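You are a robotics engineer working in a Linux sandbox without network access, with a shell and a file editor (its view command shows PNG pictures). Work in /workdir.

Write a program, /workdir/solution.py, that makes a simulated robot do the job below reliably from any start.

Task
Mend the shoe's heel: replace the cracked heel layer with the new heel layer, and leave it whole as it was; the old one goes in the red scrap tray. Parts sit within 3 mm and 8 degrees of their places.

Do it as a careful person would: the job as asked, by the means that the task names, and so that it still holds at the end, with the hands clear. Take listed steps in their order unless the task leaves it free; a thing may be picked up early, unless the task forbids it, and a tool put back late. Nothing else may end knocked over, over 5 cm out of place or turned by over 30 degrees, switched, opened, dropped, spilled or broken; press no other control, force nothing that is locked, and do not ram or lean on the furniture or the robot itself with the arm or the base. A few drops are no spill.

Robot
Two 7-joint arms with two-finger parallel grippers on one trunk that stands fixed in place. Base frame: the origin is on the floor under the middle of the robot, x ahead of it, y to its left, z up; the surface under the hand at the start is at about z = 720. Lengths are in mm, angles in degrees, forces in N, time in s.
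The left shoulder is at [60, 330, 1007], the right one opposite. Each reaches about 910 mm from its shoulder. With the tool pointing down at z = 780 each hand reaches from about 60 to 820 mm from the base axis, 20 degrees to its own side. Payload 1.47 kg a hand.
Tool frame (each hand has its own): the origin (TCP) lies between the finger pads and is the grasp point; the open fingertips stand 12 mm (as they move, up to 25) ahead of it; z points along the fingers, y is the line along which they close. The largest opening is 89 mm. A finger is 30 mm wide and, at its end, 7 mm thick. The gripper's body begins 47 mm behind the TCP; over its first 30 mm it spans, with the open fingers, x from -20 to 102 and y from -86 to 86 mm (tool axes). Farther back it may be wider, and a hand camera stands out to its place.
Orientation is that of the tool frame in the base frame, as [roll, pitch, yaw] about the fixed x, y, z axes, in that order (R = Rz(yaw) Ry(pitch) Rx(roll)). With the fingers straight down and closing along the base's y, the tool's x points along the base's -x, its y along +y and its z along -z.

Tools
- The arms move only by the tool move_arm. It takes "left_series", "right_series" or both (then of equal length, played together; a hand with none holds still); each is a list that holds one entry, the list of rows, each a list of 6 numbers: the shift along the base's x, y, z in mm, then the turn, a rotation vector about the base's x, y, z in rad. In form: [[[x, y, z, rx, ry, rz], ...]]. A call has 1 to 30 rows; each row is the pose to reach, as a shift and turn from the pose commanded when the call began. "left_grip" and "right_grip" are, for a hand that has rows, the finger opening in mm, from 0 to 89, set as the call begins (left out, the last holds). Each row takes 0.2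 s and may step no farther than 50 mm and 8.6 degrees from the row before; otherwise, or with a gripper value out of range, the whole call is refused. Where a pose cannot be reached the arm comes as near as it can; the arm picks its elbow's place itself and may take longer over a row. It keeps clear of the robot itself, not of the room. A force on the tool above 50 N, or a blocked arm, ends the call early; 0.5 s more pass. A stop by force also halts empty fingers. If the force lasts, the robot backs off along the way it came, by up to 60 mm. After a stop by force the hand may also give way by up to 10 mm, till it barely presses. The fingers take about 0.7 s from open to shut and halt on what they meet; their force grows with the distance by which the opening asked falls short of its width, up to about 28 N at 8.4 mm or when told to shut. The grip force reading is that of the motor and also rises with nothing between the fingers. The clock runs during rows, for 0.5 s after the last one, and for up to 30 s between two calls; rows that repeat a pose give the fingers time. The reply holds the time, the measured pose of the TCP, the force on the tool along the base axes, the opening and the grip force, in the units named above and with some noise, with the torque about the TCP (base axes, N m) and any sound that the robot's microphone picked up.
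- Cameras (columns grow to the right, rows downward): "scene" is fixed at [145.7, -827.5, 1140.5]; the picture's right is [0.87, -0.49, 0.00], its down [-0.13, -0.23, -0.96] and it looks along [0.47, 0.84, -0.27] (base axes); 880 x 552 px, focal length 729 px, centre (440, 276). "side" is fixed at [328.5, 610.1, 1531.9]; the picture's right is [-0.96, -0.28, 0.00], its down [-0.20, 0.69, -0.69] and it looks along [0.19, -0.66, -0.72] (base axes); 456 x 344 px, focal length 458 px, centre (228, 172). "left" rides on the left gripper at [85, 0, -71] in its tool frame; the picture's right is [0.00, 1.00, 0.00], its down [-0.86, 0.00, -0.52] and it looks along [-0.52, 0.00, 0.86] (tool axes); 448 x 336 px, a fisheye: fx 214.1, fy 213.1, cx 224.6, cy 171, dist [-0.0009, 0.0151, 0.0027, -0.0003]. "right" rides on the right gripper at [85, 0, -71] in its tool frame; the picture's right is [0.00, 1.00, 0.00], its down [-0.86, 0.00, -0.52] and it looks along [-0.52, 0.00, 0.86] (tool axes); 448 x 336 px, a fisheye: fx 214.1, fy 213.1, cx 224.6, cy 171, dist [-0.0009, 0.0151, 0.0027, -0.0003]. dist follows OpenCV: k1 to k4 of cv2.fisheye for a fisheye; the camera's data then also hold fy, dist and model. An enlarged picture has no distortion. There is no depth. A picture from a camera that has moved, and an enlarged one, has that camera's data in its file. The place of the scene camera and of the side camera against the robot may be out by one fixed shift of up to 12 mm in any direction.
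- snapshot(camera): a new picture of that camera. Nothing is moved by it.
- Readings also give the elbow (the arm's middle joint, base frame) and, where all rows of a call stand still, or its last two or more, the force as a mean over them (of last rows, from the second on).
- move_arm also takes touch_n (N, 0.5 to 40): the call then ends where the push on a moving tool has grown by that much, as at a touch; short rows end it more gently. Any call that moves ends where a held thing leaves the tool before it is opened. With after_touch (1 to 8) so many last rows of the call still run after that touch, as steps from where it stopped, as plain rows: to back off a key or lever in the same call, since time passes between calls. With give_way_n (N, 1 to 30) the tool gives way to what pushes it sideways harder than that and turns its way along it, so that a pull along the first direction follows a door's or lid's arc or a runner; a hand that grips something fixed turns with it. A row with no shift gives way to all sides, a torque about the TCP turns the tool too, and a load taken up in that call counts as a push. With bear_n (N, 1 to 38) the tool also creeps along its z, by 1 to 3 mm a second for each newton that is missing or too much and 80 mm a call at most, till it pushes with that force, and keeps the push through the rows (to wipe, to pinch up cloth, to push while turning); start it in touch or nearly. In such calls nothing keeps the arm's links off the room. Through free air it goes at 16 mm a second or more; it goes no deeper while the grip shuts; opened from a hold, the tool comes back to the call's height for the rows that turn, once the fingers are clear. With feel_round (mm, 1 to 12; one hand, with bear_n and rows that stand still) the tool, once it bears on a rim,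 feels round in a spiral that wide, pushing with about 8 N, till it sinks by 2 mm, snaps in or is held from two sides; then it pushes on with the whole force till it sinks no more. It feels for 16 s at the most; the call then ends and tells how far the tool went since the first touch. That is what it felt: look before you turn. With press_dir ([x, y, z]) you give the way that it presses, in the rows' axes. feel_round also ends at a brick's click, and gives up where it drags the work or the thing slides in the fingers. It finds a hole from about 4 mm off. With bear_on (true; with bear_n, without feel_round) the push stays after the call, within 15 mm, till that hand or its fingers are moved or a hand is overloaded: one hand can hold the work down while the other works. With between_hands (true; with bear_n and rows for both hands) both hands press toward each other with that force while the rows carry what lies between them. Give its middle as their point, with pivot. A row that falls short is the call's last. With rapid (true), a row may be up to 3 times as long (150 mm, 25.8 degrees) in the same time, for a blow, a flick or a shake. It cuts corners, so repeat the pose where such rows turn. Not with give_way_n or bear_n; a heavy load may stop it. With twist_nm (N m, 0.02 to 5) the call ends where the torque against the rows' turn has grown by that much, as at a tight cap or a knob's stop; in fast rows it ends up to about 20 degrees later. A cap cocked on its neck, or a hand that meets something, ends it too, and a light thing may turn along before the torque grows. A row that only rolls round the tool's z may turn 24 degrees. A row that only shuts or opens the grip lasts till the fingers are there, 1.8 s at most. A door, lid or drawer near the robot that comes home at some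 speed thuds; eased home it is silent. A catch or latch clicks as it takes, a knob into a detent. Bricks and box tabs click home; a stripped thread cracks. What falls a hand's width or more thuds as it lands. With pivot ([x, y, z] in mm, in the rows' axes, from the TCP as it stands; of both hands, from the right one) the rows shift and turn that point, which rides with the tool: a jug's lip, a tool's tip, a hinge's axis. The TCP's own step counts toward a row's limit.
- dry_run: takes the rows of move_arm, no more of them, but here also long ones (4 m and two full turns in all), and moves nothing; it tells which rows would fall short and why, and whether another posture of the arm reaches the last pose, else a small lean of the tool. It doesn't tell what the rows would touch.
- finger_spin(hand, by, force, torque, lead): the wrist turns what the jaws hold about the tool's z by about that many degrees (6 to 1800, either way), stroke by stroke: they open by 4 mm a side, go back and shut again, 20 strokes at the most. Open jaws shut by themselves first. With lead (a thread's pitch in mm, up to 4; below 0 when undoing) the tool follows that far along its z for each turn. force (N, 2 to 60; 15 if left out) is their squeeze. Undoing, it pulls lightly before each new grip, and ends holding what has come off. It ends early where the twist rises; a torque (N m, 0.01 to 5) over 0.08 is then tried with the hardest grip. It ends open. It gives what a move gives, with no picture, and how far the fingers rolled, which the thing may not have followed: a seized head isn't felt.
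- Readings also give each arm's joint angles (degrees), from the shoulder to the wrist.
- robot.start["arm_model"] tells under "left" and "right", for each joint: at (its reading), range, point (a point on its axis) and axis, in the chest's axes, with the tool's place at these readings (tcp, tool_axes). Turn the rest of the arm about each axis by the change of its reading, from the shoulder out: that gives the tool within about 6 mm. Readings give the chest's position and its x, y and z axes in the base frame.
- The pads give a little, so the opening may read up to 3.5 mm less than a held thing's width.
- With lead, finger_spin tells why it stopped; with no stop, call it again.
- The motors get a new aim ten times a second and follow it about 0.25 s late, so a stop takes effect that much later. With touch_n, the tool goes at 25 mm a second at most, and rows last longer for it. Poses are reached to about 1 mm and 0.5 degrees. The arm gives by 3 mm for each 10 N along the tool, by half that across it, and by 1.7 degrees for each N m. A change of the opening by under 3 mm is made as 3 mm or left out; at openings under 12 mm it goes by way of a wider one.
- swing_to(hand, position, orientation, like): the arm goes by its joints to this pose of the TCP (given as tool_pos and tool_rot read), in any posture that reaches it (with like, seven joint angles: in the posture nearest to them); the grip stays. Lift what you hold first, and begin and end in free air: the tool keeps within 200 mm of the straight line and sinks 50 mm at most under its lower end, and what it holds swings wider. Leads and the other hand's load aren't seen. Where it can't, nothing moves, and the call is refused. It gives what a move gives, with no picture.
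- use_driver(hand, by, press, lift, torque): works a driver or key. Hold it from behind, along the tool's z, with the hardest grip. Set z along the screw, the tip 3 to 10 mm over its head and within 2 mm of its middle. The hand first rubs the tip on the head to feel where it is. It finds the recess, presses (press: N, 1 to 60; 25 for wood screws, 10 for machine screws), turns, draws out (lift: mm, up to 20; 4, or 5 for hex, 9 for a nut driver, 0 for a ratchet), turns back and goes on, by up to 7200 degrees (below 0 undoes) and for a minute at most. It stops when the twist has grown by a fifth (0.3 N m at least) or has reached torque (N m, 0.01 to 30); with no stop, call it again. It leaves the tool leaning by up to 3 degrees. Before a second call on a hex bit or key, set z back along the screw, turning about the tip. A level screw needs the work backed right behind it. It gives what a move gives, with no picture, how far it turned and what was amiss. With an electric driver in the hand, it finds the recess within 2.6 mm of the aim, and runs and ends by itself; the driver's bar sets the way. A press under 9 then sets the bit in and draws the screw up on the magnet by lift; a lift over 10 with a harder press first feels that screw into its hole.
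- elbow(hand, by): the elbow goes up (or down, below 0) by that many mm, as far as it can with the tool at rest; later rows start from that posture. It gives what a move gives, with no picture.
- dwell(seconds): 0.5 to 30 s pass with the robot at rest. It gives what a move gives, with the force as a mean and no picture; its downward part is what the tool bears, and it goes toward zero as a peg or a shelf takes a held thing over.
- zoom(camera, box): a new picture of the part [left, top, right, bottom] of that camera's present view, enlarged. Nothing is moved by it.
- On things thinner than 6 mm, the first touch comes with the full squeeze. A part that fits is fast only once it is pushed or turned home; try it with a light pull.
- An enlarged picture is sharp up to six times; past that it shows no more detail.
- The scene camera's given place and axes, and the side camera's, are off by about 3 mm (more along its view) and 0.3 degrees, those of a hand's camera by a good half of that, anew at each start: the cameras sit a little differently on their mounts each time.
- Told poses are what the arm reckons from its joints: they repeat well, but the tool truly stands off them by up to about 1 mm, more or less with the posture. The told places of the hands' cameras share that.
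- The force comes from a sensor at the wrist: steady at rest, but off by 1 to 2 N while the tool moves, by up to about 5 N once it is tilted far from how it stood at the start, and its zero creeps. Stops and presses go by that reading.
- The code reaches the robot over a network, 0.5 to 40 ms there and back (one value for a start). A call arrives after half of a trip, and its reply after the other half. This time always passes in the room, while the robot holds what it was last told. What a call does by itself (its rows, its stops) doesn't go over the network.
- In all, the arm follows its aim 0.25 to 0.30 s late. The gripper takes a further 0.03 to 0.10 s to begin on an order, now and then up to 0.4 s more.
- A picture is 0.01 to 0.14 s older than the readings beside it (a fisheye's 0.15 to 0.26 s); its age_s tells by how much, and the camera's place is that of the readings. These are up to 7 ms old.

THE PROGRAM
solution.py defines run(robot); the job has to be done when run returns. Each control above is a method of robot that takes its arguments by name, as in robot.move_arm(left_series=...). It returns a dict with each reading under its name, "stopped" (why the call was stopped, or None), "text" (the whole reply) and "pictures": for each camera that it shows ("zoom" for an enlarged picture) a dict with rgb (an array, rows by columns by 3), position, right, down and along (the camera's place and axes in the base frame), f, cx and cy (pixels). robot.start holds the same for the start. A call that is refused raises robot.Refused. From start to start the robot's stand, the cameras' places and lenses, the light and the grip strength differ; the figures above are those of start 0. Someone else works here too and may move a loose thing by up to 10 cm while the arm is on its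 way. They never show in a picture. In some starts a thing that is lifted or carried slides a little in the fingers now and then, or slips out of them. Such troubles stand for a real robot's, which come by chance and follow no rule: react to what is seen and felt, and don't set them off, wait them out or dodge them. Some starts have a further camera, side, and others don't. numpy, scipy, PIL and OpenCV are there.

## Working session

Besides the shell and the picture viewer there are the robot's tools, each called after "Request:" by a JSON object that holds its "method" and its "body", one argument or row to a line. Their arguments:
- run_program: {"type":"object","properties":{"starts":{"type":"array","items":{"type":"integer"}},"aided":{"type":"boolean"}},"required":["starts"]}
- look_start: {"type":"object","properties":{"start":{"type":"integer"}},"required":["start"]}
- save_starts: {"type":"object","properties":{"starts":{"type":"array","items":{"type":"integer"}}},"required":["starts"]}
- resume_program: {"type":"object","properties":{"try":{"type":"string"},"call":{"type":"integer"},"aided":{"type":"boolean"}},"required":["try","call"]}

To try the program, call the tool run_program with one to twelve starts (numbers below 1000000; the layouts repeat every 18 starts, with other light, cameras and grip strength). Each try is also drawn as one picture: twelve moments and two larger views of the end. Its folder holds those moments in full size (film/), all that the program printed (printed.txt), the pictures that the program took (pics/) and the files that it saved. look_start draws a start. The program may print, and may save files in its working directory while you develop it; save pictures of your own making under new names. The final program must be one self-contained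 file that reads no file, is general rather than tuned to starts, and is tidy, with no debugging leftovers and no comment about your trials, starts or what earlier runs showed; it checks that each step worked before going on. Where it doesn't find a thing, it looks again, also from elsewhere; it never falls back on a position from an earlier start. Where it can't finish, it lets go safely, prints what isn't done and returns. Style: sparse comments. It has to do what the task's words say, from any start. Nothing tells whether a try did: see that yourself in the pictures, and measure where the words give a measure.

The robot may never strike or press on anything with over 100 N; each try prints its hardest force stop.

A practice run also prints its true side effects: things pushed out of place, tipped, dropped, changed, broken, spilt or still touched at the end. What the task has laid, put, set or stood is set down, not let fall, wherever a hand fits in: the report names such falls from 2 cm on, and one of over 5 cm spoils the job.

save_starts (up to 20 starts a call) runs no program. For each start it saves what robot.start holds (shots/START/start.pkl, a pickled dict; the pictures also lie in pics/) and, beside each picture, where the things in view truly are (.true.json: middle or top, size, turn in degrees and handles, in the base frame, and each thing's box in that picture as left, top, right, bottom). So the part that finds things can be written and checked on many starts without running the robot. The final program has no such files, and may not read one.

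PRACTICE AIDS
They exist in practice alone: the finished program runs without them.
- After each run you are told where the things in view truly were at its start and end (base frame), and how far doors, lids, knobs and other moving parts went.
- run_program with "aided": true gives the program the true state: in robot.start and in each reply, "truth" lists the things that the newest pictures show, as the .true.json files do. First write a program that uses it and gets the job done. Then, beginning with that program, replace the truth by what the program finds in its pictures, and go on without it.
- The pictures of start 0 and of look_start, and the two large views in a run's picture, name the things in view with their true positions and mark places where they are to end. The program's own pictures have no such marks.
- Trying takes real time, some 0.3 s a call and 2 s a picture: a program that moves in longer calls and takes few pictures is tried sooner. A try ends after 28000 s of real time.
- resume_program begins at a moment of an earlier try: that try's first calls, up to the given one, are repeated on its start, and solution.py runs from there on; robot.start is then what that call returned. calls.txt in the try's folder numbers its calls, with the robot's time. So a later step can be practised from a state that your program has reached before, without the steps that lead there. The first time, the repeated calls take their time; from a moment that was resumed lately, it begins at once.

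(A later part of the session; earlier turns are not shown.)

```bash
cd /workdir && cat src/f_job.py
```

```text
class Mending:
    def __init__(self, robot):
        self.hands = [Hand(robot, "left"), Hand(robot, "right")]
        self.bench = Bench()
        self.hand = self.hands[0]
        self.lost_at = None
        self.cap_touch = None
        self.failed_grips = []

    # Moving about

    def use(self, hand):
        for other in self.hands:
            if other is not hand:
                self.rest(other)
        self.hand = hand
        return hand

    def hand_for(self, point):
        return self.use(self.hands[0 if point[1] > -40 else 1])

    def rest(self, hand):
        pose = pointing_down([380, 340 * hand.sign, self.bench.safe_z + 170], -90)
        if hand.wound:
            hand.unwind()
        if distance(hand.pose, pose) > 20:
            self.travel(hand, pose)

    def way_to(self, hand, start, goal):
        z = max(self.bench.clear_height(pose, hand.load) for pose in (start, goal))
        way = [start.at_height(z)] if start.p[2] < z else []
        if hand.held:
            way += [Pose([x, y, z], start.R) for x, y, _ in self.bench.detour(start, goal)]
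        return way + [goal.at_height(max(z, goal.p[2]))]

    def travel(self, hand, goal):
        way = self.way_to(hand, hand.pose, goal)
        if np.linalg.norm((goal.p - hand.pose.p)[:2]) > 15 or angle_between(hand.pose, goal) > 10:
            hand.move(*way, grip=None if hand.held else OPEN)
        self.approach(hand, goal)

    def approach(self, hand, goal):
        low = goal.p[2] < min(hand.pose.p[2], self.bench.clear_height(goal, hand.load))
        if distance(hand.pose, goal) > 1 or angle_between(hand.pose, goal) > 1:
            if hand.move(goal, touch=5.0 if low else None):
                raise Setback("something is in the way")

    def can_reach(self, hand, *tools):
        way, start = [], hand.pose
        for tool in tools:
            way += self.way_to(hand, start, tool.backed(HOVER)) + [tool]
            start = tool
        return hand.reaches(*way)

    # Looking

    def views(self, near=None):
        """Whole pictures from more and more places, first round a point; yields the hand and its view."""
        bench = self.bench
        if near is None:
            for hand in self.hands:
                yield hand, hand.look()
        centre = np.mean(WORKSPACE, 0) if bench.board is None else bench.board.p[:2]
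        points = ([] if near is None else [near[:2]]) + [centre + [0, y] for y in (170, -170, 0)]
        for shifts in (((-60, 0), (0, -40), (100, 0)), ((-130, -60), (40, 70), (140, -70))):
            for point in points:
                for shift in shifts:
                    pose = pointing_down([*(point + shift), bench.safe_z + 100], -90)
                    hand = self.hand_for(pose.p)
                    if hand.reaches(*self.way_to(hand, hand.pose, pose)):
                        self.travel(hand, pose)
                        yield hand, hand.look()

    def calibrate(self, hand):
        """Finds where the hand's camera truly sits, from its own fingers against a plain ground."""
        found = []
        for x, y in ((-30, 280), (-60, 350), (-10, 240), (-70, 300), (-40, 400), (-90, 200)):
            place = self.bench.board.p + [x, 150 + y * hand.sign, 0]
            self.travel(hand, pointing_down(place, -90).at_height(self.bench.safe_z + 25))
            offset = camera_offset(hand.look(hand.pose.apply(grid([-22, 22], [-48, 48], [-20, 28]))))
            if offset is not None:
                like = [other for other in found if np.linalg.norm(other - offset) < 0.8]
                found = like + [offset] if like else found + [offset]
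                if like:
                    break
        if not found:
            raise Trouble(f"the {hand.side} camera does not show its fingers clearly")
        hand.offset = np.median(found, 0)

    def inspect(self, hand, kind, guess, aside=8.0, deep=5.0, yaw=6.0, may_tilt=False, known=True):
        """The pose of a part that lies near a guess, or None."""
        view = hand.look(surroundings(guess, aside))
        if view is None:
            return None
        pose, agreement = fit_part(view, kind, guess, aside, deep, yaw)
        if may_tilt and agreement < 0.88:
            near = fit_part(view, kind, pose, 2, 2, 2, 4, 4)
            far = fit_part(view, kind, guess, 8, max(deep, 8), 8, 30, 30)
            tilted, better = fit_part(view, kind, (far if far[1] > near[1] + 0.04 else near)[0], 2, 3, 2, 5, 5)
            if better > agreement + 0.06:
                pose, agreement = tilted, better
        confirms = known and distance(pose, guess) < 2.5 and angle_between(pose, guess) < 3
        if agreement < (FAIR_FIT if confirms else GOOD_FIT) or not self.has_colour(view, kind, pose, known):
            return None
        return self.bench.settled(kind, true_frame(view, kind, pose), view.position)

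    def has_colour(self, view, kind, pose, known):
        """Whether a face may be this part's; where the part is not known to be, no other may be much likelier."""
        face, green = facing(kind, pose, view.position), self.bench.green
        if face.p[2] < self.bench.floor + 25:
            green = green_round(view, face, green)
        gaps = {k: colour_gap(face_colour(view, face), green, k) for k in COLOURS}
        return gaps[kind] < 3.5 and (known or gaps[kind] < min(gaps.values()) + 1)

    def search(self, kind, levels, near=None, may_tilt=False):
        """Looks from place after place for a part that lies on one of these levels (area, height)."""
        bench = self.bench
        for hand, view in self.views(near):
            found = [candidate for area, z in levels for candidate in part_candidates(view, kind, bench.green, area, z)]
            guesses = [guess for score, guess in sorted(found, key=lambda c: -c[0]) if score > 0.3]
            for guess in [guess for guess in guesses if not bench.occupied(kind, guess, 5)][:4]:
                pose = self.inspect(hand, kind, guess, 8, 22, 8, may_tilt, known=False)
                if pose is not None and not bench.occupied(kind, pose, 6):
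                    return pose
        raise Trouble(f"the {NAMES[kind]} was not found")

    def find_heel(self):
        bench = self.bench
        z = bench.floor + HEEL_HEIGHT
        level = bench.area(70), z + bench.stack_height - THICKNESS[bench.top_kind]
        near = None if bench.heel is None else bench.heel.p
        bench.heel = self.search(bench.top_kind, [level], near).levelled().at_height(z)

    def measure_heel(self, hand):
        """Takes the heel's place anew from the face on top of it."""
        bench = self.bench
        top = self.inspect(hand, bench.top_kind, bench.top, aside=10 if self.cap_touch else 14)
        if top is None or (self.cap_touch and abs(top.p[2] - bench.top.p[2]) > 4):
            return False
        if self.cap_touch:
            ray = top.p - (hand.pose * hand.mount).p
            top = top.shifted(ray / ray[2] * (bench.top.p[2] - top.p[2]))
        bench.heel = top.levelled().raised(-bench.stack_height)
        return True

    def hover_over_heel(self, hand):
        for _ in range(4):
            self.travel(hand, (self.bench.top * grip_pose("cap")).raised(HOVER))
            if self.measure_heel(hand):
                return
            self.find_heel()
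            self.use(hand)
        raise Trouble("the heel cannot be made out")

    def find_tray(self):
        bench = self.bench
        for _, view in self.views(None if bench.tray is None else bench.tray.p):
            tray = find_tray(view, bench.area(150), bench.floor)
            if tray is not None:
                bench.tray = tray
                return
        raise Trouble("the scrap tray was not found")

    def locate(self, kind):
        bench = self.bench
        if kind in bench.stack:
            return bench.top
        if kind not in bench.loose:
            bench.loose[kind] = self.search(kind, bench.landing_levels(), self.lost_at, may_tilt=True)
        return bench.loose[kind]

    def see_again(self, hand, kind):
        bench = self.bench
        if kind in bench.stack:
            if not self.measure_heel(hand):
                raise Setback("the heel is not where it was")
            return bench.top
        known = bench.loose.pop(kind)
        part = self.inspect(hand, kind, known, aside=10, deep=8, may_tilt=True)
        if part is None:
            self.lost_at = known.p
            raise Setback("it is not where it was")
        bench.loose[kind] = part
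        return part

    def measure_load(self, hand):
        """Finds how the part sits in the fingers."""
        guess = hand.pose * hand.load
        across = hand.holds_by_sides()
        squeeze = [1, min(hand.opening / WIDTH, 1), 1] if across else [min(hand.opening / LENGTH, 1), 1, 1]
        for aside, deep, swing in ((4, 3, 5), (12, 8, 30), (28, 22, 30)):
            view = hand.look(surroundings(guess, aside))
            view.load = None
            tilts = (swing, 2) if across else (2, swing)
            pose, agreement = fit_part(view, hand.held, guess, aside, deep, 3, *tilts, squeeze)
            if agreement > GOOD_FIT and abs(hand.pose.local(pose.p)[1]) < 3:
                hand.load = hand.pose.inv() * pose
                return True
        return False

    def green_share(self, hand, goal):
        """From above a goal: the share of the ground in sight there that is bare board."""
        tool = pointing_down(goal.p, hand.heading(goal * hand.load.inv()))
        self.travel(hand, tool.at_height(self.bench.clear_height(tool, hand.load)))
        view = hand.look()
        ground = goal.at_height(self.bench.floor).apply(face_points(3, 0) * 1.25)
        seen = view.shows(ground)
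        return is_green(view.colours(ground[seen] if seen.any() else ground)).mean()

    def touch_cap(self, hand):
        """Brings the shut fingertips down on the cap's middle; returns the height of its face."""
        tool = self.bench.top * pointing_down([1, 0, tip_reach(0)], 0)
        hand.nudge(grip=0)
        self.approach(hand, tool.raised(14))
        if not hand.move(tool.raised(-10), pace=1.5, touch=2.5):
            raise Setback("the fingers did not meet the cap")
        return hand.pose.p[2] - tip_reach(0)

    # Choosing

    def choose_grip(self, kind, part, goals):
        """A hand, a grip, and whether they serve at one of the goals or only to lay the part down better; or None."""
        bench = self.bench
        hands = self.hands if np.mean([pose.p[1] for pose in [part] + goals[:1]]) > -20 else self.hands[::-1]
        choices = [(hand, grip) for hand, grip in product(hands, bench.grips(kind, part))
                   if sum(hand is h and angle_between(grip, g) < 1 for h, g in self.failed_grips) < 2]
        within_reach = lru_cache(None)(lambda hand, grip: self.can_reach(self.use(hand), part * grip))
        for stage in (goals, bench.resting_poses(kind, part.p), [part]):
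            for hand, grip in choices:
                roomy = bench.roomy_goals(kind, grip, stage)
                if any(within_reach(hand, grip) and self.can_reach(self.use(hand), part * grip, goal * grip)
                       for goal in islice(roomy, 8)):
                    return hand, grip, stage is goals
        return None

    def reachable_goals(self, hand, goals):
        grip = hand.load.inv()
        roomy = self.bench.roomy_goals(hand.held, grip, goals, MOST_DROP)
        return (goal for goal in roomy if self.can_reach(hand, goal * grip))

    # Handling

    def reach_for(self, hand, kind, grip):
        """Brings the open fingers round the part; returns its pose as seen from there."""
        bench = self.bench
        if kind in bench.stack:
            self.hover_over_heel(hand)
        else:
            self.travel(hand, (bench.loose[kind] * grip).backed(HOVER))
            self.see_again(hand, kind)
        for _ in range(3):
            part = self.locate(kind)
            tool = part * grip
            if not bench.fits(tool.raised(1), kind):
                raise Setback("the fingers have no room there")
            self.approach(hand, tool.backed(22))
            if hand.move(tool, pace=4, touch=4.0):
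                if distance(hand.pose, tool) > 4:
                    raise Setback("the fingers met something")
                hand.nudge(-1.5 * tool.R[:, 2])
            seen = self.see_again(hand, kind)
            if distance(seen, part) < 3.5 and angle_between(seen, part) < 8:
                return seen
            hand.move(hand.pose.backed(22), pace=8)
        raise Setback("it does not stay in one place")

    def close_on(self, hand, kind, part):
        hand.nudge(grip=GRIP)
        if not hand.grips():
            hand.nudge(grip=OPEN)
            raise Setback("the fingers missed it")
        hand.held, hand.load = kind, hand.pose.inv() * part
        hand.load.p[1] = 0.0

    def pick_up(self, hand, kind, grip):
        bench = self.bench
        part = self.reach_for(hand, kind, grip)
        hand.nudge()
        at_rest = hand.force
        self.close_on(hand, kind, part)
        bench.loose.pop(kind, None)
        if kind in bench.stack:
            bench.stack.remove(kind)
        if bench.over_heel(part):
            self.ease_off(hand, at_rest)
        else:
            hand.move(hand.pose.raised(3).backed(HOVER), pace=8)

    def ease_off(self, hand, at_rest):
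        """Pulls a part straight up off the pegs; if the shoe comes along, it is lowered again."""
        start = hand.pose
        hand.bear(at_rest, 1.5, lambda force, gained: gained > (3 if force > -3 else 8))
        if hand.force[2] - at_rest[2] < -4 or hand.pose.p[2] < start.p[2] + 2:
            hand.bear(at_rest, -1.5, lambda force, _: force > -2)
            self.let_go(hand)
            raise Setback("it did not come off")
        hand.move(hand.pose.at_height(start.p[2] + 22), pace=8)

    def let_go(self, hand):
        self.lost_at = (hand.pose * hand.load).p
        hand.held = hand.load = None
        hand.nudge(grip=OPEN)
        hand.move(hand.pose.backed(HOVER), pace=12)

    def set_down(self, hand, goal):
        kind = hand.held
        self.travel(hand, (goal * hand.load.inv()).backed(HOVER))
        self.measure_load(hand)
        tool = goal * hand.load.inv()
        self.approach(hand, tool.raised(12))
        if not hand.move(tool.raised(-8), pace=2, touch=3.0) or hand.pose.p[2] > tool.p[2] + MOST_DROP + 1:
            raise Setback("it did not come to rest on the ground")
        self.let_go(hand)
        self.bench.loose[kind] = goal
        self.see_again(hand, kind)

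    def set_aside(self, hand):
        """Lays the held part on a bare place of the board, right side up."""
        if hand.held == "cap" and hand.load.R[2, 2] > 0:
            hand = self.hand_over(hand)
        taken = []
        for goal in self.reachable_goals(hand, self.bench.resting_poses(hand.held, hand.pose.p)):
            if all(distance(goal, other) > 40 for other in taken):
                if self.green_share(hand, goal) > 0.96:
                    return self.set_down(hand, goal)
                taken.append(goal)
        self.unload(hand)

    def unload(self, hand):
        """Lowers the held part with the tool upright, however it sits there, and lets go once it is on the ground."""
        bench = self.bench
        for spot, heading in product(bench.free_spots(hand.held, hand.pose.p), (hand.heading(hand.pose), -90)):
            tool = pointing_down(spot, heading)
            tool = tool.shifted(spot - (tool * hand.load).p)
            if self.can_reach(hand, tool):
                self.travel(hand, tool.at_height(bench.clear_height(tool, hand.load)))
                hand.move(tool, pace=3, touch=3.0)
                if (hand.pose * hand.load).apply(rim_points(hand.held))[:, 2].min() < bench.floor + 20:
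                    return self.let_go(hand)
        hand.move(hand.pose.at_height(bench.floor), pace=3, touch=3.0)
        self.let_go(hand)

    def meet(self, giver, taker):
        """Holds a part out between the hands, never from below; returns the other hand's grip on its free edges."""
        self.rest(self.use(giver))
        spins = (90, 270) if giver.holds_by_sides() else (0, 180)
        for part, spin in product(self.bench.meeting_poses(taker.sign), spins):
            tool, grip = part * giver.load.inv(), grip_pose(giver.held, spin, short=3.0)
            if tool.tilt > 82 and self.can_reach(giver, tool) and self.can_reach(taker, part * grip):
                self.travel(giver, tool)
                if self.can_reach(taker, part * grip):
                    return grip
        raise Setback("the hands cannot meet")

    def hand_over(self, giver):
        """Turns a part over by passing it to the other hand, which takes it from the far side."""
        taker, kind = self.hands[1 - self.hands.index(giver)], giver.held
        grip = self.meet(giver, taker)
        giver.wound = taker.wound = True
        self.measure_load(giver)
        part = giver.pose * giver.load
        self.travel(taker, (part * grip).backed(HOVER))
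        part = self.inspect(taker, kind, part, aside=5) or part
        taker.move((part * grip).backed(22))
        if taker.move(part * grip, pace=4, touch=4.0):
            raise Setback("the fingers met something")
        self.close_on(taker, kind, part)
        self.hand = taker
        self.let_go(giver)
        taker.move(taker.pose.backed(2 * HOVER))
        self.rest(self.use(taker))
        self.measure_load(taker)
        return taker

    def scrap(self, hand):
        bench = self.bench
        goal = next(self.reachable_goals(hand, bench.tray_poses(hand.held)), None)
        if goal is None or self.green_share(hand, goal) > 0.1:
            raise Setback("the tray is not where it was")
        self.set_down(hand, goal)

    def fit_on(self, hand):
        """Lowers the held part over the pegs; where it stands on their tips, it tries again close by."""
        bench, kind = self.bench, hand.held
        if not self.measure_load(hand):
            raise Setback("its seat in the fingers is unclear")
        self.travel(hand, (bench.top * hand.load.inv()).raised(HOVER + 25) * Pose([-14, 0, 0]))
        if not self.measure_heel(hand):
            self.set_aside(hand)
            self.hover_over_heel(hand)
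            raise Setback("the heel was not where it had been")
        seat, pegs = bench.seat_poses(kind)[0], PEG_LENGTH - bench.stack_height
        self.approach(hand, (seat * hand.load.inv()).raised(pegs + 12))
        highest = -np.inf
        hand.sounds.clear()
        for x, y in SEAT_TRIES:
            if not self.measure_load(hand) or (seat * hand.load.inv()).tilt < 168:
                raise Setback("it has shifted in the fingers")
            tool = seat * Pose([x, y, 0]) * hand.load.inv()
            hand.move(tool.raised(pegs + 5), pace=4)
            at_rest = hand.force
            if not hand.move(tool.raised(-5), pace=1.5, touch=3.0):
                raise Setback("the heel is not under it")
            hand.bear(at_rest, -1.2, lambda force, gained: force > 10 or gained < -pegs - 4)
            proud = hand.pose.p[2] - tool.p[2]
            if proud < 3.2 or proud < min(highest - 2.5, 4.5) or hand.heard("snap"):
                break
            highest = max(highest, proud)
            hand.move(hand.pose.at_height(tool.p[2] + pegs + 6), pace=4)
        else:
            raise Setback("it does not go over the pegs")
        self.let_go(hand)
        bench.stack.append(kind)
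        if not self.measure_heel(hand):
            bench.stack.pop()
            raise Setback("it does not sit on the heel")

    def press_cap(self, hand):
        self.touch_cap(hand)
        hand.nudge([0, 0, 3])
        hand.bear(hand.force, -1.5, lambda force, _: force > (18 if hand.heard("snap") else 40))
        hand.nudge([0, 0, 6])
        proud = self.touch_cap(hand) - self.cap_touch
        hand.move(hand.pose.raised(30))
        hand.nudge(grip=OPEN)
        if proud > (1.5 if hand.heard("snap") else 0.6):
            raise Setback("it did not snap home")

    def transfer(self, kind, goals, put):
        """Moves a part once; returns whether that was to its goal."""
        part = self.locate(kind)
        choice = self.choose_grip(kind, part, goals(kind))
        if choice is None:
            self.failed_grips.clear()
            self.make_room(kind, part)
            raise Setback(f"no hand could get at the {NAMES[kind]}")
        hand, grip, direct = choice
        self.failed_grips.append((hand, grip))
        self.pick_up(hand, kind, grip)
        self.failed_grips.clear()
        (put if direct else self.set_aside)(hand)
        return direct

    def make_room(self, kind, part):
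        """Takes away a part that crowds this one; if there is none, measures this one anew from close by."""
        bench = self.bench
        for other, pose in list(bench.loose.items()):
            if other != kind and distance(pose, part) < CROWDED and not bench.in_tray(other, pose):
                choice = self.choose_grip(other, pose, bench.resting_poses(other, pose.p))
                if choice is not None:
                    self.pick_up(choice[0], other, choice[1])
                    return self.set_aside(choice[0])
        for hand in self.hands:
            hand.wound = True
        lifted = part.raised(25)
        for hand, grip in product(self.hands, bench.grips(kind, lifted)[:10]):
            if self.can_reach(self.use(hand), lifted * grip):
                self.travel(hand, (lifted * grip).backed(HOVER / 3))
                return self.see_again(hand, kind)
        bench.loose.pop(kind, None)

    def recover(self):
        """Backs away, puts down what is held and straightens out the arms."""
        hand = self.hand
        self.lost_at = hand.pose.p
        for each in sorted(self.hands, key=lambda h: bool(h.held)):
            with suppress(Setback):
                each.move(each.pose.backed(30), pace=10)
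                if each.wound:
                    self.rest(each)
        if hand.held:
            try:
                self.measure_load(hand)
                self.set_aside(hand)
            except Setback:
                self.lost_at = self.hand.pose.p

    # The job: each step returns whether it is done, and is called again if not

    def survey(self):
        bench = self.bench
        board = next(filter(None, (find_board(view) for _, view in self.views())), None)
        if board is None:
            raise Trouble("the work board was not found")
        bench.board, bench.board_size, bench.green = board
        self.find_heel()
        self.find_tray()
        bench.riser = bench.loose["new"] = self.search("new", [(bench.area(70), bench.floor + 5)])
        for hand in self.hands[::-1]:
            self.calibrate(self.use(hand))
        hand = self.hand_for(bench.heel.p)
        self.hover_over_heel(hand)
        self.cap_touch = self.touch_cap(hand)
        bench.heel = bench.heel.at_height(self.cap_touch - bench.stack_height)
        bench.floor = bench.heel.p[2] - HEEL_HEIGHT
        hand.move(hand.pose.raised(30))
        hand.nudge(grip=OPEN)
        return True

    def remove_cap(self):
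        return self.transfer("cap", lambda kind: self.bench.resting_poses(kind, self.bench.heel.p), self.set_aside)

    def scrap_old(self):
        self.find_tray()
        if self.bench.in_tray("old", self.locate("old")):
            return True
        self.transfer("old", self.bench.tray_poses, self.scrap)
        return False

    def fit_new(self):
        return self.transfer("new", self.bench.seat_poses, self.fit_on)

    def fit_cap(self):
        seated = self.transfer("cap", self.bench.seat_poses, self.fit_on)
        if seated:
            self.press_cap(self.hand)
        return seated

    def persist(self, step):
        for _ in range(TRIES):
            try:
                if self.hand.held:
                    self.unload(self.hand)
                if step():
                    return
            except Setback as why:
                print(f"Setback: {why}.")
                self.recover()
        raise Trouble("the step kept going wrong")

    def withdraw(self):
        """Lets go safely and takes both hands clear."""
        for hand in [self.hand] + self.hands:
            try:
                if hand.held:
                    self.unload(hand)
                self.rest(hand)
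            except Setback as why:
                print(f"The {hand.side} hand may not be clear: {why}.")


def run(robot):
    job = Mending(robot)
    steps = [("find the shoe, the tray and the new layer", job.survey),
             ("take the cap off", job.remove_cap),
             ("put the cracked layer in the scrap tray", job.scrap_old),
             ("fit the new layer", job.fit_new),
             ("press the cap home", job.fit_cap)]
    try:
        while steps:
            job.persist(steps[0][1])
            steps.pop(0)
        print("The heel is mended.")
    except Trouble as why:
        print(f"Stopped: {why}. Not done: " + "; ".join(name for name, _ in steps) + ".")
    job.withdraw()
```

```bash
cd /workdir && cat src/e_bench.py && sed -n 1,75p src/a_geometry.py
```

```text
class Bench:
    """What is known of the things on the table. The heel's frame lies in its bare top, x toward the toe."""

    def __init__(self):
        self.board = self.board_size = self.green = self.heel = self.tray = self.riser = None
        self.floor = TABLE_Z + BOARD_THICKNESS
        self.stack = ["old", "cap"]
        self.loose = {}
        self.gripper, self.room = gripper_points()

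    @property
    def stack_height(self):
        return sum(THICKNESS[kind] for kind in self.stack)

    @property
    def top_kind(self):
        return self.stack[-1] if self.stack else "heel"

    @property
    def top(self):
        return self.heel.raised(self.stack_height)

    @property
    def safe_z(self):
        return self.floor + HEEL_HEIGHT + 36

    def area(self, margin):
        corners = self.board.apply(grid([-0.5, 0.5], [-0.5, 0.5], [0]) * [*self.board_size, 0])[:, :2]
        return corners.min(0) - margin, corners.max(0) + margin

    def landing_levels(self):
        """The areas and heights where a fallen part may have come to rest."""
        low, high = self.area(110)
        shoe = self.heel.apply(grid([-80, 270], [-90, 90], [0]))[:, :2]
        on_shoe = [((shoe.min(0), shoe.max(0)), self.heel.p[2] + z) for z in (-16, 12)]
        return [((low + [55, 0], high), self.floor + 2)] + on_shoe

    def over_heel(self, part):
        x, y, z = self.heel.local(part.p)
        return np.hypot(x, y) < 30 and z > -5

    def occupied(self, kind, part, within):
        """Whether a pose puts a part where another one, or the heel, is known to be."""
        centre = middle(kind, part)
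        if self.heel is not None and kind != self.top_kind:
            p = self.heel.local(centre)
            if outline_gap(p) < 0 and -40 < p[2] < self.stack_height:
                return True
        return any(np.linalg.norm(centre - middle(k, pose)) < within for k, pose in self.loose.items() if k != kind)

    def off_board(self, points):
        return (abs(self.board.local(points)[:, :2]) - self.board_size / 2 - BOARD_RIM).max(1)

    def off_tray(self, points):
        return (abs(self.tray.local(points)[:, :2]) - TRAY_SIZE[:2] / 2).max(1)

    def in_tray(self, kind, part):
        points = part.apply(rim_points(kind))
        return self.off_tray(points).max() < 3 and middle(kind, part)[2] < self.floor + TRAY_SIZE[2] - 6

    def ground(self, points):
        z = np.where(self.off_board(points) < 0, self.floor, self.floor - BOARD_THICKNESS)
        return z if self.tray is None else z + TRAY_FLOOR * (self.off_tray(points) < 0)

    def settled(self, kind, part, eye):
        """A measured pose, made level and moved along the line of sight onto the ground where it is nearly so."""
        for face in (Pose(np.zeros(3)), turned_over(kind)):
            if (part * face).tilt < 3:
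                part = (part * face).levelled() * face
        points = part.apply(rim_points(kind) * [0.8, 0.8, 1])
        gap = (points[:, 2] - self.ground(points)).min()
        ray = unit(part.p - eye)
        return part.shifted(ray / min(ray[2], -0.8) * -gap) if -14 < gap < 2.5 else part

    def gaps(self, points, without):
        """How far points are from everything but one part."""
        z = points[:, 2] - self.floor
        behind_board = np.maximum(self.area(80)[1][0] - points[:, 0], z - 120)
        gaps = [z + BOARD_THICKNESS, np.maximum(self.off_board(points), z), behind_board]
        if self.tray is not None:
            off = self.off_tray(points)
            gaps += [np.maximum(abs(off + 2) - 2, z - TRAY_SIZE[2]), np.maximum(off, z - TRAY_FLOOR)]
        if self.riser is not None:
            gaps.append(box_gap(self.riser.local(points), *RISER))
        p = self.heel.local(points)
        z = p[:, 2]
        gaps += [box_gap(p, *box) for box in SHOE_BOXES]
        for x, a, b, low, high in SHOE_OVALS:
            gaps.append(np.max([(np.hypot((p[:, 0] - x) / a, p[:, 1] / b) - 1) * min(a, b), low - z, z - high], 0))
        height = sum(THICKNESS[kind] for kind in self.stack if kind != without)
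        gaps.append(np.max([outline_gap(p), z - height, -30 - z], 0))
        for kind, part in self.loose.items():
            if kind != without:
                p = part.local(points)
                gaps.append(np.max([outline_gap(p), p[:, 2], -THICKNESS[kind] - p[:, 2]], 0))
        return np.min(gaps, 0)

    def fits(self, tool, kind, spare=0.0):
        """Whether the gripper has room at a pose and on its way there."""
        above = tool.backed(HOVER)
        poses = [tool, tool.backed(HOVER / 3), tool.backed(HOVER * 2 / 3), above, above.raised(40), above.raised(80)]
        room = self.room + spare * (self.room > 3)
        return tool.R[2, 2] < -0.3 and all((self.gaps(pose.apply(self.gripper), kind) > room).all() for pose in poses)

    def in_sight(self, tool, kind, part):
        """Whether nothing on the table hides much of a part from the camera of a tool."""
        eye = tool.apply(EYE)
        rim = facing(kind, part, eye).apply(outline(15.0)[0])
        gaps = [self.gaps(rim + share * (eye - rim), kind) for share in np.linspace(0.06, 0.6, 10)]
        return (np.min(gaps, 0) > -1).mean() > 0.8

    def grips(self, kind, part):
        """The grips that have room at a part, first those that keep it in sight and have room to spare."""
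        grips = [grip for grip in grip_options(kind) if self.fits(part * grip, kind)]
        return sorted(grips, key=lambda grip: (not self.in_sight(part * grip, kind, part),
                                               not self.fits(part * grip, kind, spare=6)))

    def roomy_goals(self, kind, grip, goals, drop=2.0):
        """The goals at which a grip has room, first those with room to spare; on the heel it has to be upright."""
        tight = []
        for goal in goals:
            tool = (goal * grip).raised(drop)
            if (tool.tilt > 170 or not self.over_heel(goal)) and self.fits(tool, kind):
                if self.fits(tool, kind, spare=6):
                    yield goal
                else:
                    tight.append(goal)
        yield from tight

    def clear_height(self, tool, load):
        """The TCP's height at which a tool so turned passes over everything with its load."""
        points = self.gripper if load is None else np.vstack([self.gripper, load.apply(outline(6.0)[0] - 5 * UP)])
        return tool.p[2] + self.safe_z - tool.apply(points)[:, 2].min()

    def detour(self, start, goal):
        """Points that lead a load past the shoe rather than over it."""
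        a, b = self.heel.local(start.p), self.heel.local(goal.p)
        if max(a[0], b[0]) < 45 or np.hypot(*(a - b)[:2]) < 80:
            return []
        side = 100 * np.sign(self.heel.local(np.zeros(3))[1])
        return [self.heel.apply([min(end[0], 230), side, 0]) for end in (a, b) if end[1] / side < 0.9]

    def free_spots(self, kind, near):
        """A few places on the board with room round a part: near a point, and well away from the table's edge."""
        low, high = self.area(-45)
        spots = grid(*[np.arange(a, b, 8.0) for a, b in zip(low, high)], [self.floor])
        cost = np.linalg.norm(spots[:, :2] - near[:2], axis=1) + 2 * np.maximum(low[0] + 60 - spots[:, 0], 0)
        patch = face_points(7, 0) * 1.8 + 5 * UP
        found = []
        for spot in spots[np.argsort(cost)]:
            if all(np.linalg.norm(spot - other) > 45 for other in found) and self.gaps(spot + patch, kind).min() > 0:
                plain = Pose(spot + THICKNESS[kind] * UP, self.heel.R) * grip_pose(kind)
                if self.fits(plain, kind, spare=8):
                    found.append(spot)
            if len(found) == 5:
                break
        return found

    def resting_poses(self, kind, near):
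        return [Pose(spot + THICKNESS[kind] * UP, turn("z", self.heel.yaw + spin))
                for spot in self.free_spots(kind, near) for spin in (0, 180, 90, 270)]

    def meeting_poses(self, side):
        """Poses of a part in free air between the hands, with its upper face turned to one side."""
        for x, swing, spin in product((450, 510, 400), (0, 25, -25), (0, 90, 180, 270)):
            yield Pose([x, 0, self.safe_z + 130], turn("z", swing) @ turn("x", -90 * side) @ turn("z", spin))

    def tray_poses(self, kind):
        place = self.tray.p + (TRAY_FLOOR + THICKNESS[kind]) * UP
        spins = sorted(range(-180, 180, 15), key=lambda spin: abs(spin - 1))
        return [Pose(place, turn("z", self.heel.yaw + spin)) for spin in spins]

    def seat_poses(self, kind):
        return [self.top.raised(THICKNESS[kind])]
"""Mends the shoe's heel: cap off, cracked layer into the scrap tray, new layer on, cap pressed home."""
from contextlib import suppress
from functools import lru_cache
from itertools import islice, product

import cv2
import numpy as np
from scipy.spatial.transform import Rotation

UP = np.array([0.0, 0.0, 1.0])
TABLE_Z = 720.0
BOARD_THICKNESS, BOARD_RIM = 10.0, 9.0
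HEEL_HEIGHT = 120.0
# The shoe on its stand, in the heel's frame: boxes, and upright ovals (x of the middle, half axes, z from and to).
SHOE_BOXES = (([0, -33, -66], [75, 33, -22]), ([0, -25, -87], [90, 25, -66]), ([75, -42, -66], [130, 42, -18]),
              ([-15, -3, 0], [17, 3, 5]))
SHOE_OVALS = ((0, 32, 32, -66, -22), (0, 29, 24, -87, -66), (148, 76, 49, -55, -14), (46, 30, 20, -120, -87),
              (44, 88, 66, -120, -111))
RISER = ([-19, -19, -20], [19, 19, -9])  # the block under the new layer, in its frame
TRAY_SIZE, TRAY_FLOOR = np.array([130.0, 110.0, 28.0]), 4.0
WORKSPACE = ((200, -520), (760, 520))
MAP_STEP = 2.0

# A part's frame: origin in the middle of its upper face, x toward the straight edge, z out of that face.
WIDTH, LENGTH = 58.0, 56.0
THICKNESS = {"cap": 10.0, "old": 9.0, "new": 9.0, "heel": 9.0}
CHAMFER = {"cap": 1.0, "old": 0.6, "new": 0.6, "heel": 0.6}
PEG_LENGTH = 14.5
HOLES = np.array([[-12.0, 0, 0], [14.0, 0, 0]])
COLOURS = {"cap": (0.74, 0.48, 0.6), "old": (1.6, 1.0, 1.18), "new": (2.8, 1.47, 1.23), "heel": (2.0, 0.91, 0.75)}
NAMES = {"cap": "heel cap", "old": "cracked layer", "new": "new layer", "heel": "heel"}

OPEN, GRIP = 68.0, 45.0
HOVER = 60.0
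EYE = np.array([85.0, 0.0, -71.0])  # a hand's camera in its tool frame
MOST_DROP = 7.0  # how far the fingertips may stand out below a part that is set down
CROWDED = 78.0  # parts with their middles closer than this may leave no room for a finger
SIDE_GIVE = 0.15  # mm that the arm gives to each N across the tool
GOOD_FIT, FAIR_FIT = 0.66, 0.52  # to find a part, and to confirm it where it is known to be
TRIES = 12
SEAT_TRIES = ((0, 0), (1.3, 0), (-1.3, 0), (0, 1.3), (0, -1.3), (2.4, 0), (-2.4, 0), (1.4, 1.4), (-1.4, -1.4),
              (1.4, -1.4), (-1.4, 1.4))


class Trouble(Exception):
    """A step cannot be finished."""


class Setback(Exception):
    """A step went wrong and may be tried again."""


class Pose:
    def __init__(self, p, R=None):
        self.p = np.array(p, float)
        self.R = np.eye(3) if R is None else np.array(R, float)

    def __mul__(self, other):
        return Pose(self.p + self.R @ other.p, self.R @ other.R)

    def inv(self):
        return Pose(-self.R.T @ self.p, self.R.T)

    def apply(self, points):
        return np.asarray(points, float) @ self.R.T + self.p

    def local(self, points):
        return (np.asarray(points, float) - self.p) @ self.R

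    def shifted(self, by):
        return Pose(self.p + by, self.R)

    def raised(self, by):
        return Pose(self.p + by * UP, self.R)
```

```bash
cd /workdir && cat ins.py; cat rs.sh; cat x_drop.py; cat ed.py; cat build.py
```

```text
import glob,re,sys,numpy as np
for run in sorted(sum([glob.glob(f'runs/{b}_*') for b in sys.argv[1:]],[])):
    out=[];cur=None
    for l in open(run+'/log.txt'):
        if l.startswith('fit_on'): cur=dict(side=l.split()[-1],tries=[],kind=None); out.append(cur)
        elif cur is not None and l.startswith('  bear -1.2'):
            p=np.array(l.split('[')[1].split(']')[0].split(),float); cur['tries'].append(p)
        elif cur is not None and l.startswith('  fit') and cur['kind'] is None: cur['kind']=l.split()[1]
        elif l.startswith('let_go'): cur=None
    print(run[5:],' | '.join(f"{c['kind']} {c['side'][0]} n{len(c['tries'])} d{np.round(c['tries'][-1]-c['tries'][0],1)[:2]}" for c in out if c['tries']))
#!/bin/bash
# summary of a batch
for d in runs/$1_*; do echo "== $d"; grep -h "INJ dropped\|PRINT\|^END\|^pick_up\|Error\|left the tool" $d/log.txt | grep -v "injected drop" | sed 's/PRINT //; s/stopped in row.*held thing/SLIP/; s/F \[.*SLIP/SLIP/' | cut -c1-${2:-130} | grep -v "^pick_up.*\[ 4\.   0\.  1[45]\.6\]"; done
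_play = Hand.play; _inj = {}
def _play2(self, rows, grip=None, touch=None):
    if not _inj:
        rng = np.random.default_rng(int(abs(self.robot.start['pictures']['scene']['position'][0]) * 1000) + SALT)
        lifts = sorted(rng.choice(4, NDROPS, replace=False)); _inj.update(plan={int(k): rng.uniform(0.4, 3.6) for k in lifts}, lift=-1, step=-1, t=0); log('INJ plan', _inj['plan'])
    step = _state.get('stepno', -1)
    if self.held and step in _inj['plan'] and touch is None and len(rows) > 3:
        k = int(_inj['plan'][step] / 0.2)
        if k >= len(rows): _inj['plan'][step] -= 0.2 * len(rows)
        else:
            del _inj['plan'][step]; kind = self.held; k = max(k, 1)
            self.reply = self.robot.move_arm(**self.series(rows[:k]))
            d = np.array(rows[min(k + 3, len(rows) - 1)][:3]) - rows[k - 1][:3]
            self.reply = self.robot.move_arm(**self.series([[*(d * f), 0, 0, 0] for f in (.3, .6, .85, 1, 1, 1)]), **{self.side + '_grip': 64.0})
            self.reply = self.robot.move_arm(**self.series([[0] * 6] * 3), **{self.side + '_grip': 45.0})
            self.look(); t = _T[_TN[kind]]; log('INJ dropped', kind, 'at', self.pose.p, '->', t['centre'], t['yaw'], t['tilt'])
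            self.held = self.load = None
            raise Setback('injected drop')
    return _play(self, rows, grip, touch)
Hand.play = _play2
for _i, _n in enumerate(('remove_cap', 'scrap_old', 'fit_new', 'fit_cap')):
    def _mk(i, f):
        def g(self): _state['stepno'] = i; log('STEP', i); return f(self)
        return g
    setattr(Mending, _n, _mk(_i, getattr(Mending, _n)))
SALT, NDROPS = 2, 3
def sub(p, a, b):
    p='/workdir/src/'+p; s=open(p).read(); assert s.count(a)>=1, (p,a); open(p,'w').write(s.replace(a,b))
def cut(p, a, b, new):
    p='/workdir/src/'+p; s=open(p).read(); i=s.index(a); j=s.index(b,i); open(p,'w').write(s[:i]+new+s[j:])
import glob,sys
s=''.join(open(f).read() for f in sorted(glob.glob('/workdir/src/*.py')))
if len(sys.argv)>1:
    s+=open('/workdir/dev.py').read()+f"VERBOSE={'v' in sys.argv[1]}\n"
    for f in sys.argv[2:]: s+=open(f).read()
open('/workdir/solution.py','w').write(s); compile(s,'solution.py','exec')
```

```bash
cd /workdir && python3 build.py && cp solution.py bak/clean_ctx5.py && cp -r src bak/src_ctx5 && grep -n "fit_on\|PRINT\|measure_heel\|STEP\|^END" runs/041_start89/log.txt | cut -c1-200 | head -70; cat dev.py | head -80
```

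```text
15:STEP 0
29:STEP 1
40:PRINT Setback: injected drop.
42:STEP 1
48:STEP 2
53:fit_on #98 t133.8 left
56:PRINT Setback: it slipped out of the fingers.
58:STEP 2
75:PRINT Setback: it slipped out of the fingers.
77:STEP 2
92:fit_on #139 t198.2 left
103:STEP 3
108:fit_on #193 t271.6 left
111:PRINT Setback: injected drop.
113:STEP 3
120:fit_on #216 t300.6 left
156:PRINT Setback: it does not go over the pegs.
168:STEP 3
176:fit_on #365 t482.9 left
212:PRINT Setback: it does not go over the pegs.
224:STEP 3
229:fit_on #517 t668.0 left
265:PRINT Setback: it does not go over the pegs.
277:STEP 3
282:fit_on #668 t852.4 left
288:PRINT Setback: it slipped out of the fingers.
291:STEP 3
309:fit_on #703 t897.1 left
326:PRINT The heel is mended.
327:END 747 957.4


# ---- development harness (never part of the final file) ----
import pickle, builtins, time as _time, traceback
np.set_printoptions(suppress=True, precision=1, linewidth=200)
_log = open('log.txt', 'w'); _T = {}; _data = []; _state = {}
def log(*a): builtins.print(*a, file=_log, flush=True)
def print(*a): builtins.print(*a); log('PRINT', *a)
_TN = {'cap': 'black rubber heel cap', 'old': 'cracked heel layer', 'new': 'new heel layer', 'heel': 'brown shoe on its stand'}
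class Spy:
    def __init__(s, r): s.r = r; s.start = r.start; s.Refused = r.Refused; s.n = 0; s.t = 0; s.upd(r.start)
    def upd(s, rep):
        for t in rep.get('truth', []): _T[t['name']] = t
    def __getattr__(s, k):
        def f(**kw):
            rep = getattr(s.r, k)(**kw); s.n += 1; s.upd(rep); s.t = rep.get('time', s.t)
            if k == 'dry_run' and 'short' in rep['text']: log('   dry', rep['text'][:150])
            for l in rep.get('text', '').split('\n'):
                if 'leant' in l: print('LEANT', s.n, l)
            if k == 'move_arm':
                side = 'left' if 'left_series' in kw else 'right'
                h = [l for l in rep['text'].split('\n') if l.startswith('heard')]
                if VERBOSE or h or rep['stopped']:
                    log(f'   #{s.n} t{s.t} {side[0]}', np.array(rep[side + '_tool_pos']), 'F', np.array(rep[side + '_ft_force']), 'w', rep[side + '_grip_width'], rep[side + '_grip_force'], h, (rep['stopped'] or '')[:75])
            return rep
        return f
def _truth(kind):
    t = _T.get(_TN[kind])
    if t is None: return None
    if kind == 'heel':
        a = np.radians(t['yaw']); return np.array([t['centre'][0] - 87.6 * np.cos(a), t['centre'][1] - 87.6 * np.sin(a), 850]), t['yaw'], t['tilt']
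    return np.array(t['centre']) + [0, 0, 5], t['yaw'], t['tilt']
_fit = fit_part
def fit_part(view, kind, guess, *a, **k):
    t0 = _time.process_time(); pose, ag = _fit(view, kind, guess, *a, **k); t = _truth(kind)
    g = _state['job'].bench.green
    col = face_colour(view, pose)
    log(f'  fit {kind} #{_state["spy"].n} ag {ag:.2f}', pose.p, f'yaw {pose.yaw:.1f} tilt {pose.tilt:.1f}', '' if t is None else f'ERR {pose.p - t[0]} {(pose.yaw - t[1] + 180) % 360 - 180:.1f} truetilt {t[2]}', 'gap', np.array([colour_gap(col, g, q) for q in COLOURS]), f'{_time.process_time() - t0:.1f}s')
    if not _data or _data[-1]['view']['picture'] is not view.picture:
        _data.append(dict(n=_state['spy'].n, kind=kind, guess=(guess.p, guess.R), args=a, fit=(pose.p, pose.R), ag=ag, truth=t, green=g, held=_state['job'].hand.held, side=_state['job'].hand.side, offset=_state['job'].hand.offset,
                          view=dict(picture=view.picture, tool=(view.tool.p, view.tool.R), opening=view.opening, position=view.position, load=None if view.load is None else (view.load.p, view.load.R))))
    return pose, ag
_off = camera_offset
def camera_offset(view):
    o = _off(view); log('  offset', None if o is None else np.array2string(o, precision=2))
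    _data.append(dict(n=_state['spy'].n, kind='fingers', side=_state['job'].hand.side, view=dict(picture=view.picture, tool=(view.tool.p, view.tool.R), opening=view.opening, position=view.position, load=None)))
    return o
_bear = Hand.bear
def _bear2(self, at_rest, step, done):
    fs = []
    def d(f, g): fs.append((round(float(f), 1), round(float(g), 1))); return done(f, g)
    try: return _bear(self, at_rest, step, d)
    finally: log('  bear', step, *[f'{f}/{g}' for f, g in fs], '->', self.pose.p, self.force - at_rest)
Hand.bear = _bear2
def _wrap(name):
    f = getattr(Mending, name)
    def g(self, *a, **k):
        _state['job'] = self
        log(name, f'#{_state["spy"].n} t{_state["spy"].t}', *[x.side if isinstance(x, Hand) else x if isinstance(x, str) else x.p if isinstance(x, Pose) else '' for x in a])
        r = f(self, *a, **k)
        if name == 'touch_cap': log('  touch z', round(r, 2))
        return r
    setattr(Mending, name, g)
for _n in ('survey', 'search', 'pick_up', 'set_down', 'set_aside', 'scrap', 'fit_on', 'press_cap', 'touch_cap', 'recover', 'ease_off', 'let_go', 'unload', 'choose_grip', 'hand_over', 'meet', 'make_room'): _wrap(_n)
_run = run
def run(robot):
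    _state['spy'] = Spy(robot)
    try: _run(_state['spy'])
    except Exception: log(traceback.format_exc()); print('CRASH')
    finally:
        log('END', _state['spy'].n, _state['spy'].t); pickle.dump(_data, open('data.pkl', 'wb'))
_unw = Hand.unwind
def _unw2(self):
    j = self.read('joint angles'); _unw(self); log('  unwind', self.side, j.round(), '->', self.read('joint angles').round(), self.pose.p)
Hand.unwind = _unw2
```

```bash
cd /workdir && cat src/d_hand.py
```

```text
class Hand:
    """One arm with its gripper and camera."""

    def __init__(self, robot, side):
        self.robot, self.side, self.reply = robot, side, robot.start
        self.sign = 1 if side == "left" else -1
        self.wrist_middle = 155.0 if side == "left" else -145.0
        self.lens = robot.start["pictures"][side]
        axes = np.array([self.lens[k] for k in ("right", "down", "along")], float)
        self.mount = self.pose.inv() * Pose(self.lens["position"], axes.T)
        self.offset = np.zeros(3)
        self.held = self.load = None
        self.sounds = []
        self.wound = False

    def read(self, name):
        return np.array(self.reply[f"{self.side}_{name}"], float)

    @property
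    def pose(self):
        return Pose(self.read("tool_pos"), turn("xyz", self.read("tool_rot")))

    @property
    def opening(self):
        return float(self.read("grip_width"))

    @property
    def force(self):
        return self.read("ft_force")

    def heard(self, sound):
        return any(sound in line for line in self.sounds)

    def grips(self):
        return WIDTH - 7 < self.opening < WIDTH + 3 and self.read("grip_force") > 8

    def holds_by_sides(self):
        return abs(self.load.R[1, 1]) > 0.7

    def heading(self, pose):
        """The tool's turn about the vertical, counted the way that the wrist can wind."""
        yaw = (pose * pointing_down(np.zeros(3), 0)).yaw
        return self.wrist_middle + (yaw - self.wrist_middle + 180) % 360 - 180

    def path(self, goals, pace, turn_pace=8.0):
        poses = [self.pose]
        for goal in goals:
            ends = []
            for pose in (poses[-1], goal):
                heading = self.heading(pose)
                lean = Rotation.from_matrix(turn("z", -heading) @ pose.R @ turn("y", 180)).as_rotvec(degrees=True)
                ends.append(np.r_[pose.p, heading, lean])
            way = ends[1] - ends[0]
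            count = max(np.linalg.norm(way[:3]) / pace, (abs(way[3]) + np.linalg.norm(way[4:])) / turn_pace, 1)
            for v in np.linspace(*ends, int(np.ceil(count)) + 1)[1:]:
                lean = Rotation.from_rotvec(v[4:], degrees=True).as_matrix()
                poses.append(Pose(v[:3], turn("z", v[3]) @ lean @ turn("y", 180)))
        return poses

    def series(self, rows):
        return {f"{self.side}_series": [[[float(v) for v in row] for row in rows]]}

    def take(self, reply):
        """Keeps a reply's readings and checks that the load is still there; returns whether the call was stopped."""
        self.reply = reply
        self.sounds += [line for line in reply["text"].splitlines() if line.startswith("heard")]
        if self.held and ("left the tool" in (reply["stopped"] or "") or not self.grips()):
            self.held = self.load = None
            raise Setback("it slipped out of the fingers")
        return bool(reply["stopped"])

    def play(self, rows, grip=None, touch=None):
        """Returns whether the rows ended at a touch."""
        options = {} if touch is None else {"touch_n": touch}
        if grip is not None:
            options[f"{self.side}_grip"] = float(grip)
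        try:
            stopped = self.take(self.robot.move_arm(**self.series(rows), **options))
        except self.robot.Refused:
            raise Setback("the arm refused a move") from None
        if stopped and touch is None:
            raise Setback("the arm was stopped")
        return stopped

    def move(self, *goals, pace=35.0, grip=None, touch=None):
        """Returns whether it ended at a touch."""
        poses = self.path(goals, pace)
        for first in range(0, len(poses) - 1, 20):
            rows = [row_between(poses[first], pose) for pose in poses[first + 1:first + 21]]
            if first + 21 >= len(poses):
                rows += rows[-1:] * 2
            if self.play(rows, grip, touch):
                return True
        if distance(self.pose, goals[-1]) > 8 or angle_between(self.pose, goals[-1]) > 4:
            self.wound = True
            raise Setback("the arm fell short")
        return False

    def unwind(self):
        """Rises, and swings the arm back into the posture that it had at the start."""
        position, orientation, joints = (list(self.robot.start[f"{self.side}_{name}"])
                                         for name in ("tool_pos", "tool_rot", "joint angles"))
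        rise = max(position[2] - 60 - self.pose.p[2], 0)
        self.play([[0, 0, z, 0, 0, 0] for z in np.linspace(0, rise, int(rise / 35) + 2)])
        self.wound = False
        with suppress(self.robot.Refused):
            self.take(self.robot.swing_to(hand=self.side, position=position, orientation=orientation, like=joints))

    def nudge(self, shift=(0, 0, 0), grip=None):
        """A step from the pose last commanded, for use in contact."""
        self.play([[*shift, 0, 0, 0]] * 3, grip)

    def bear(self, at_rest, step, done):
        """Pushes (step below 0) or pulls along the vertical till done(force, height gained), giving way sideways.

        It ends with the load taken off; returns whether it was done before the arm's limit."""
        start, sent = self.pose.p, np.zeros(3)
        for count in range(40):
            force = self.force - at_rest
            finished = done(force[2], self.pose.p[2] - start[2])
            if finished or abs(force[2]) > 42:
                break
            shift = np.r_[SIDE_GIVE * force[:2], step if count else 0.0]
            self.nudge(shift)
            sent += shift
        if abs(force[2]) > 3:
            self.nudge(self.pose.p - start - sent)
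        return finished

    def reaches(self, *goals):
        if any(abs(self.heading(goal) - self.wrist_middle) > 160 for goal in goals):
            return False
        poses = next(p for p in (self.path(goals, 35 * k, 8 * k) for k in range(1, 20)) if len(p) <= 31)
        rows = [row_between(poses[0], pose) for pose in poses[1:]]
        return "fall short" not in self.robot.dry_run(**self.series(rows))["text"]

    def look(self, points=None):
        """The whole picture, or an enlarged one of these points; None if they are out of sight."""
        if points is None:
            picture = self.robot.snapshot(camera=self.side)["pictures"][self.side]
        else:
            q = project(self.lens, (self.pose * self.mount).local(points))
            low, high = (np.clip(v, 0, self.lens["rgb"].shape[1::-1]) for v in (q.min(0), q.max(0)))
            if (high - low < 16).any():
                return None
            picture = self.robot.zoom(camera=self.side, box=[int(v) for v in (*low, *high)])["pictures"]["zoom"]
        return View(picture, self.pose, self.opening, self.offset, self.load)


def row_between(start, end):
    return [*(end.p - start.p), *Rotation.from_matrix(end.R @ start.R.T).as_rotvec()]


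def gripper_points():
    """Points of the open gripper (tool frame), and the room that each needs."""
    tip, half = tip_reach(WIDTH), OPEN / 2
    boxes = (([-15, half, tip - 20], [15, half + 8, tip]),
             ([-15, half, tip - 46], [15, half + 15, tip - 20]),
             ([-12, half, -45], [12, half + 32, tip - 46]),
             ([-12, 30, -85], [12, 86, -45]),
             ([-30, 0, -160], [30, 56, -47]),
             ([-58, 0, -130], [-30, 20, -90]),
             ([30, 0, -115], [102, 14, -58]),
             ([-40, 0, -250], [40, 40, -160]))
    points = np.vstack([grid(*[np.linspace(a, b, int((b - a) / 12) + 2) for a, b in zip(*box)]) for box in boxes])
    points = np.vstack([points, points * [1, -1, 1]])
    return points, np.clip((tip - points[:, 2]) / 4, 0.5, 6)


def grip_pose(kind, spin=0, lean=0, x=None, short=2.2):
    """A tool pose in a part's frame, with the fingers' lowest corner at x and just short of its far face."""
    x = 4 * (spin % 180 == 0) if x is None else x
    corner = Pose([-15 * np.sign(lean), 0, tip_reach(WIDTH)])
    return pointing_down([x, 0, short - THICKNESS[kind]], spin, lean) * corner.inv()


@lru_cache(None)
def grip_options(kind):
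    """The ways to take a part from either face, the plainest first."""
    options = []
    for lean, (spin, spin_cost) in product((0, 18, -18, 32, -32, 46, 56), ((0, 0), (180, 1.5), (90, 2), (270, 2))):
        for x, short in product((4, 14, 23, -5) if spin % 180 == 0 else (0,), (2.2, 4.5)):
            cost = spin_cost + abs(lean) / 6 + abs(x - 4) / 15 + 1.5 * (x < 0) + 2 * short
            options.append((cost, grip_pose(kind, spin, lean, x, short)))
    grips = [grip for _, grip in sorted(options, key=lambda o: o[0])]
    return grips + [turned_over(kind) * grip for grip in grips]
```

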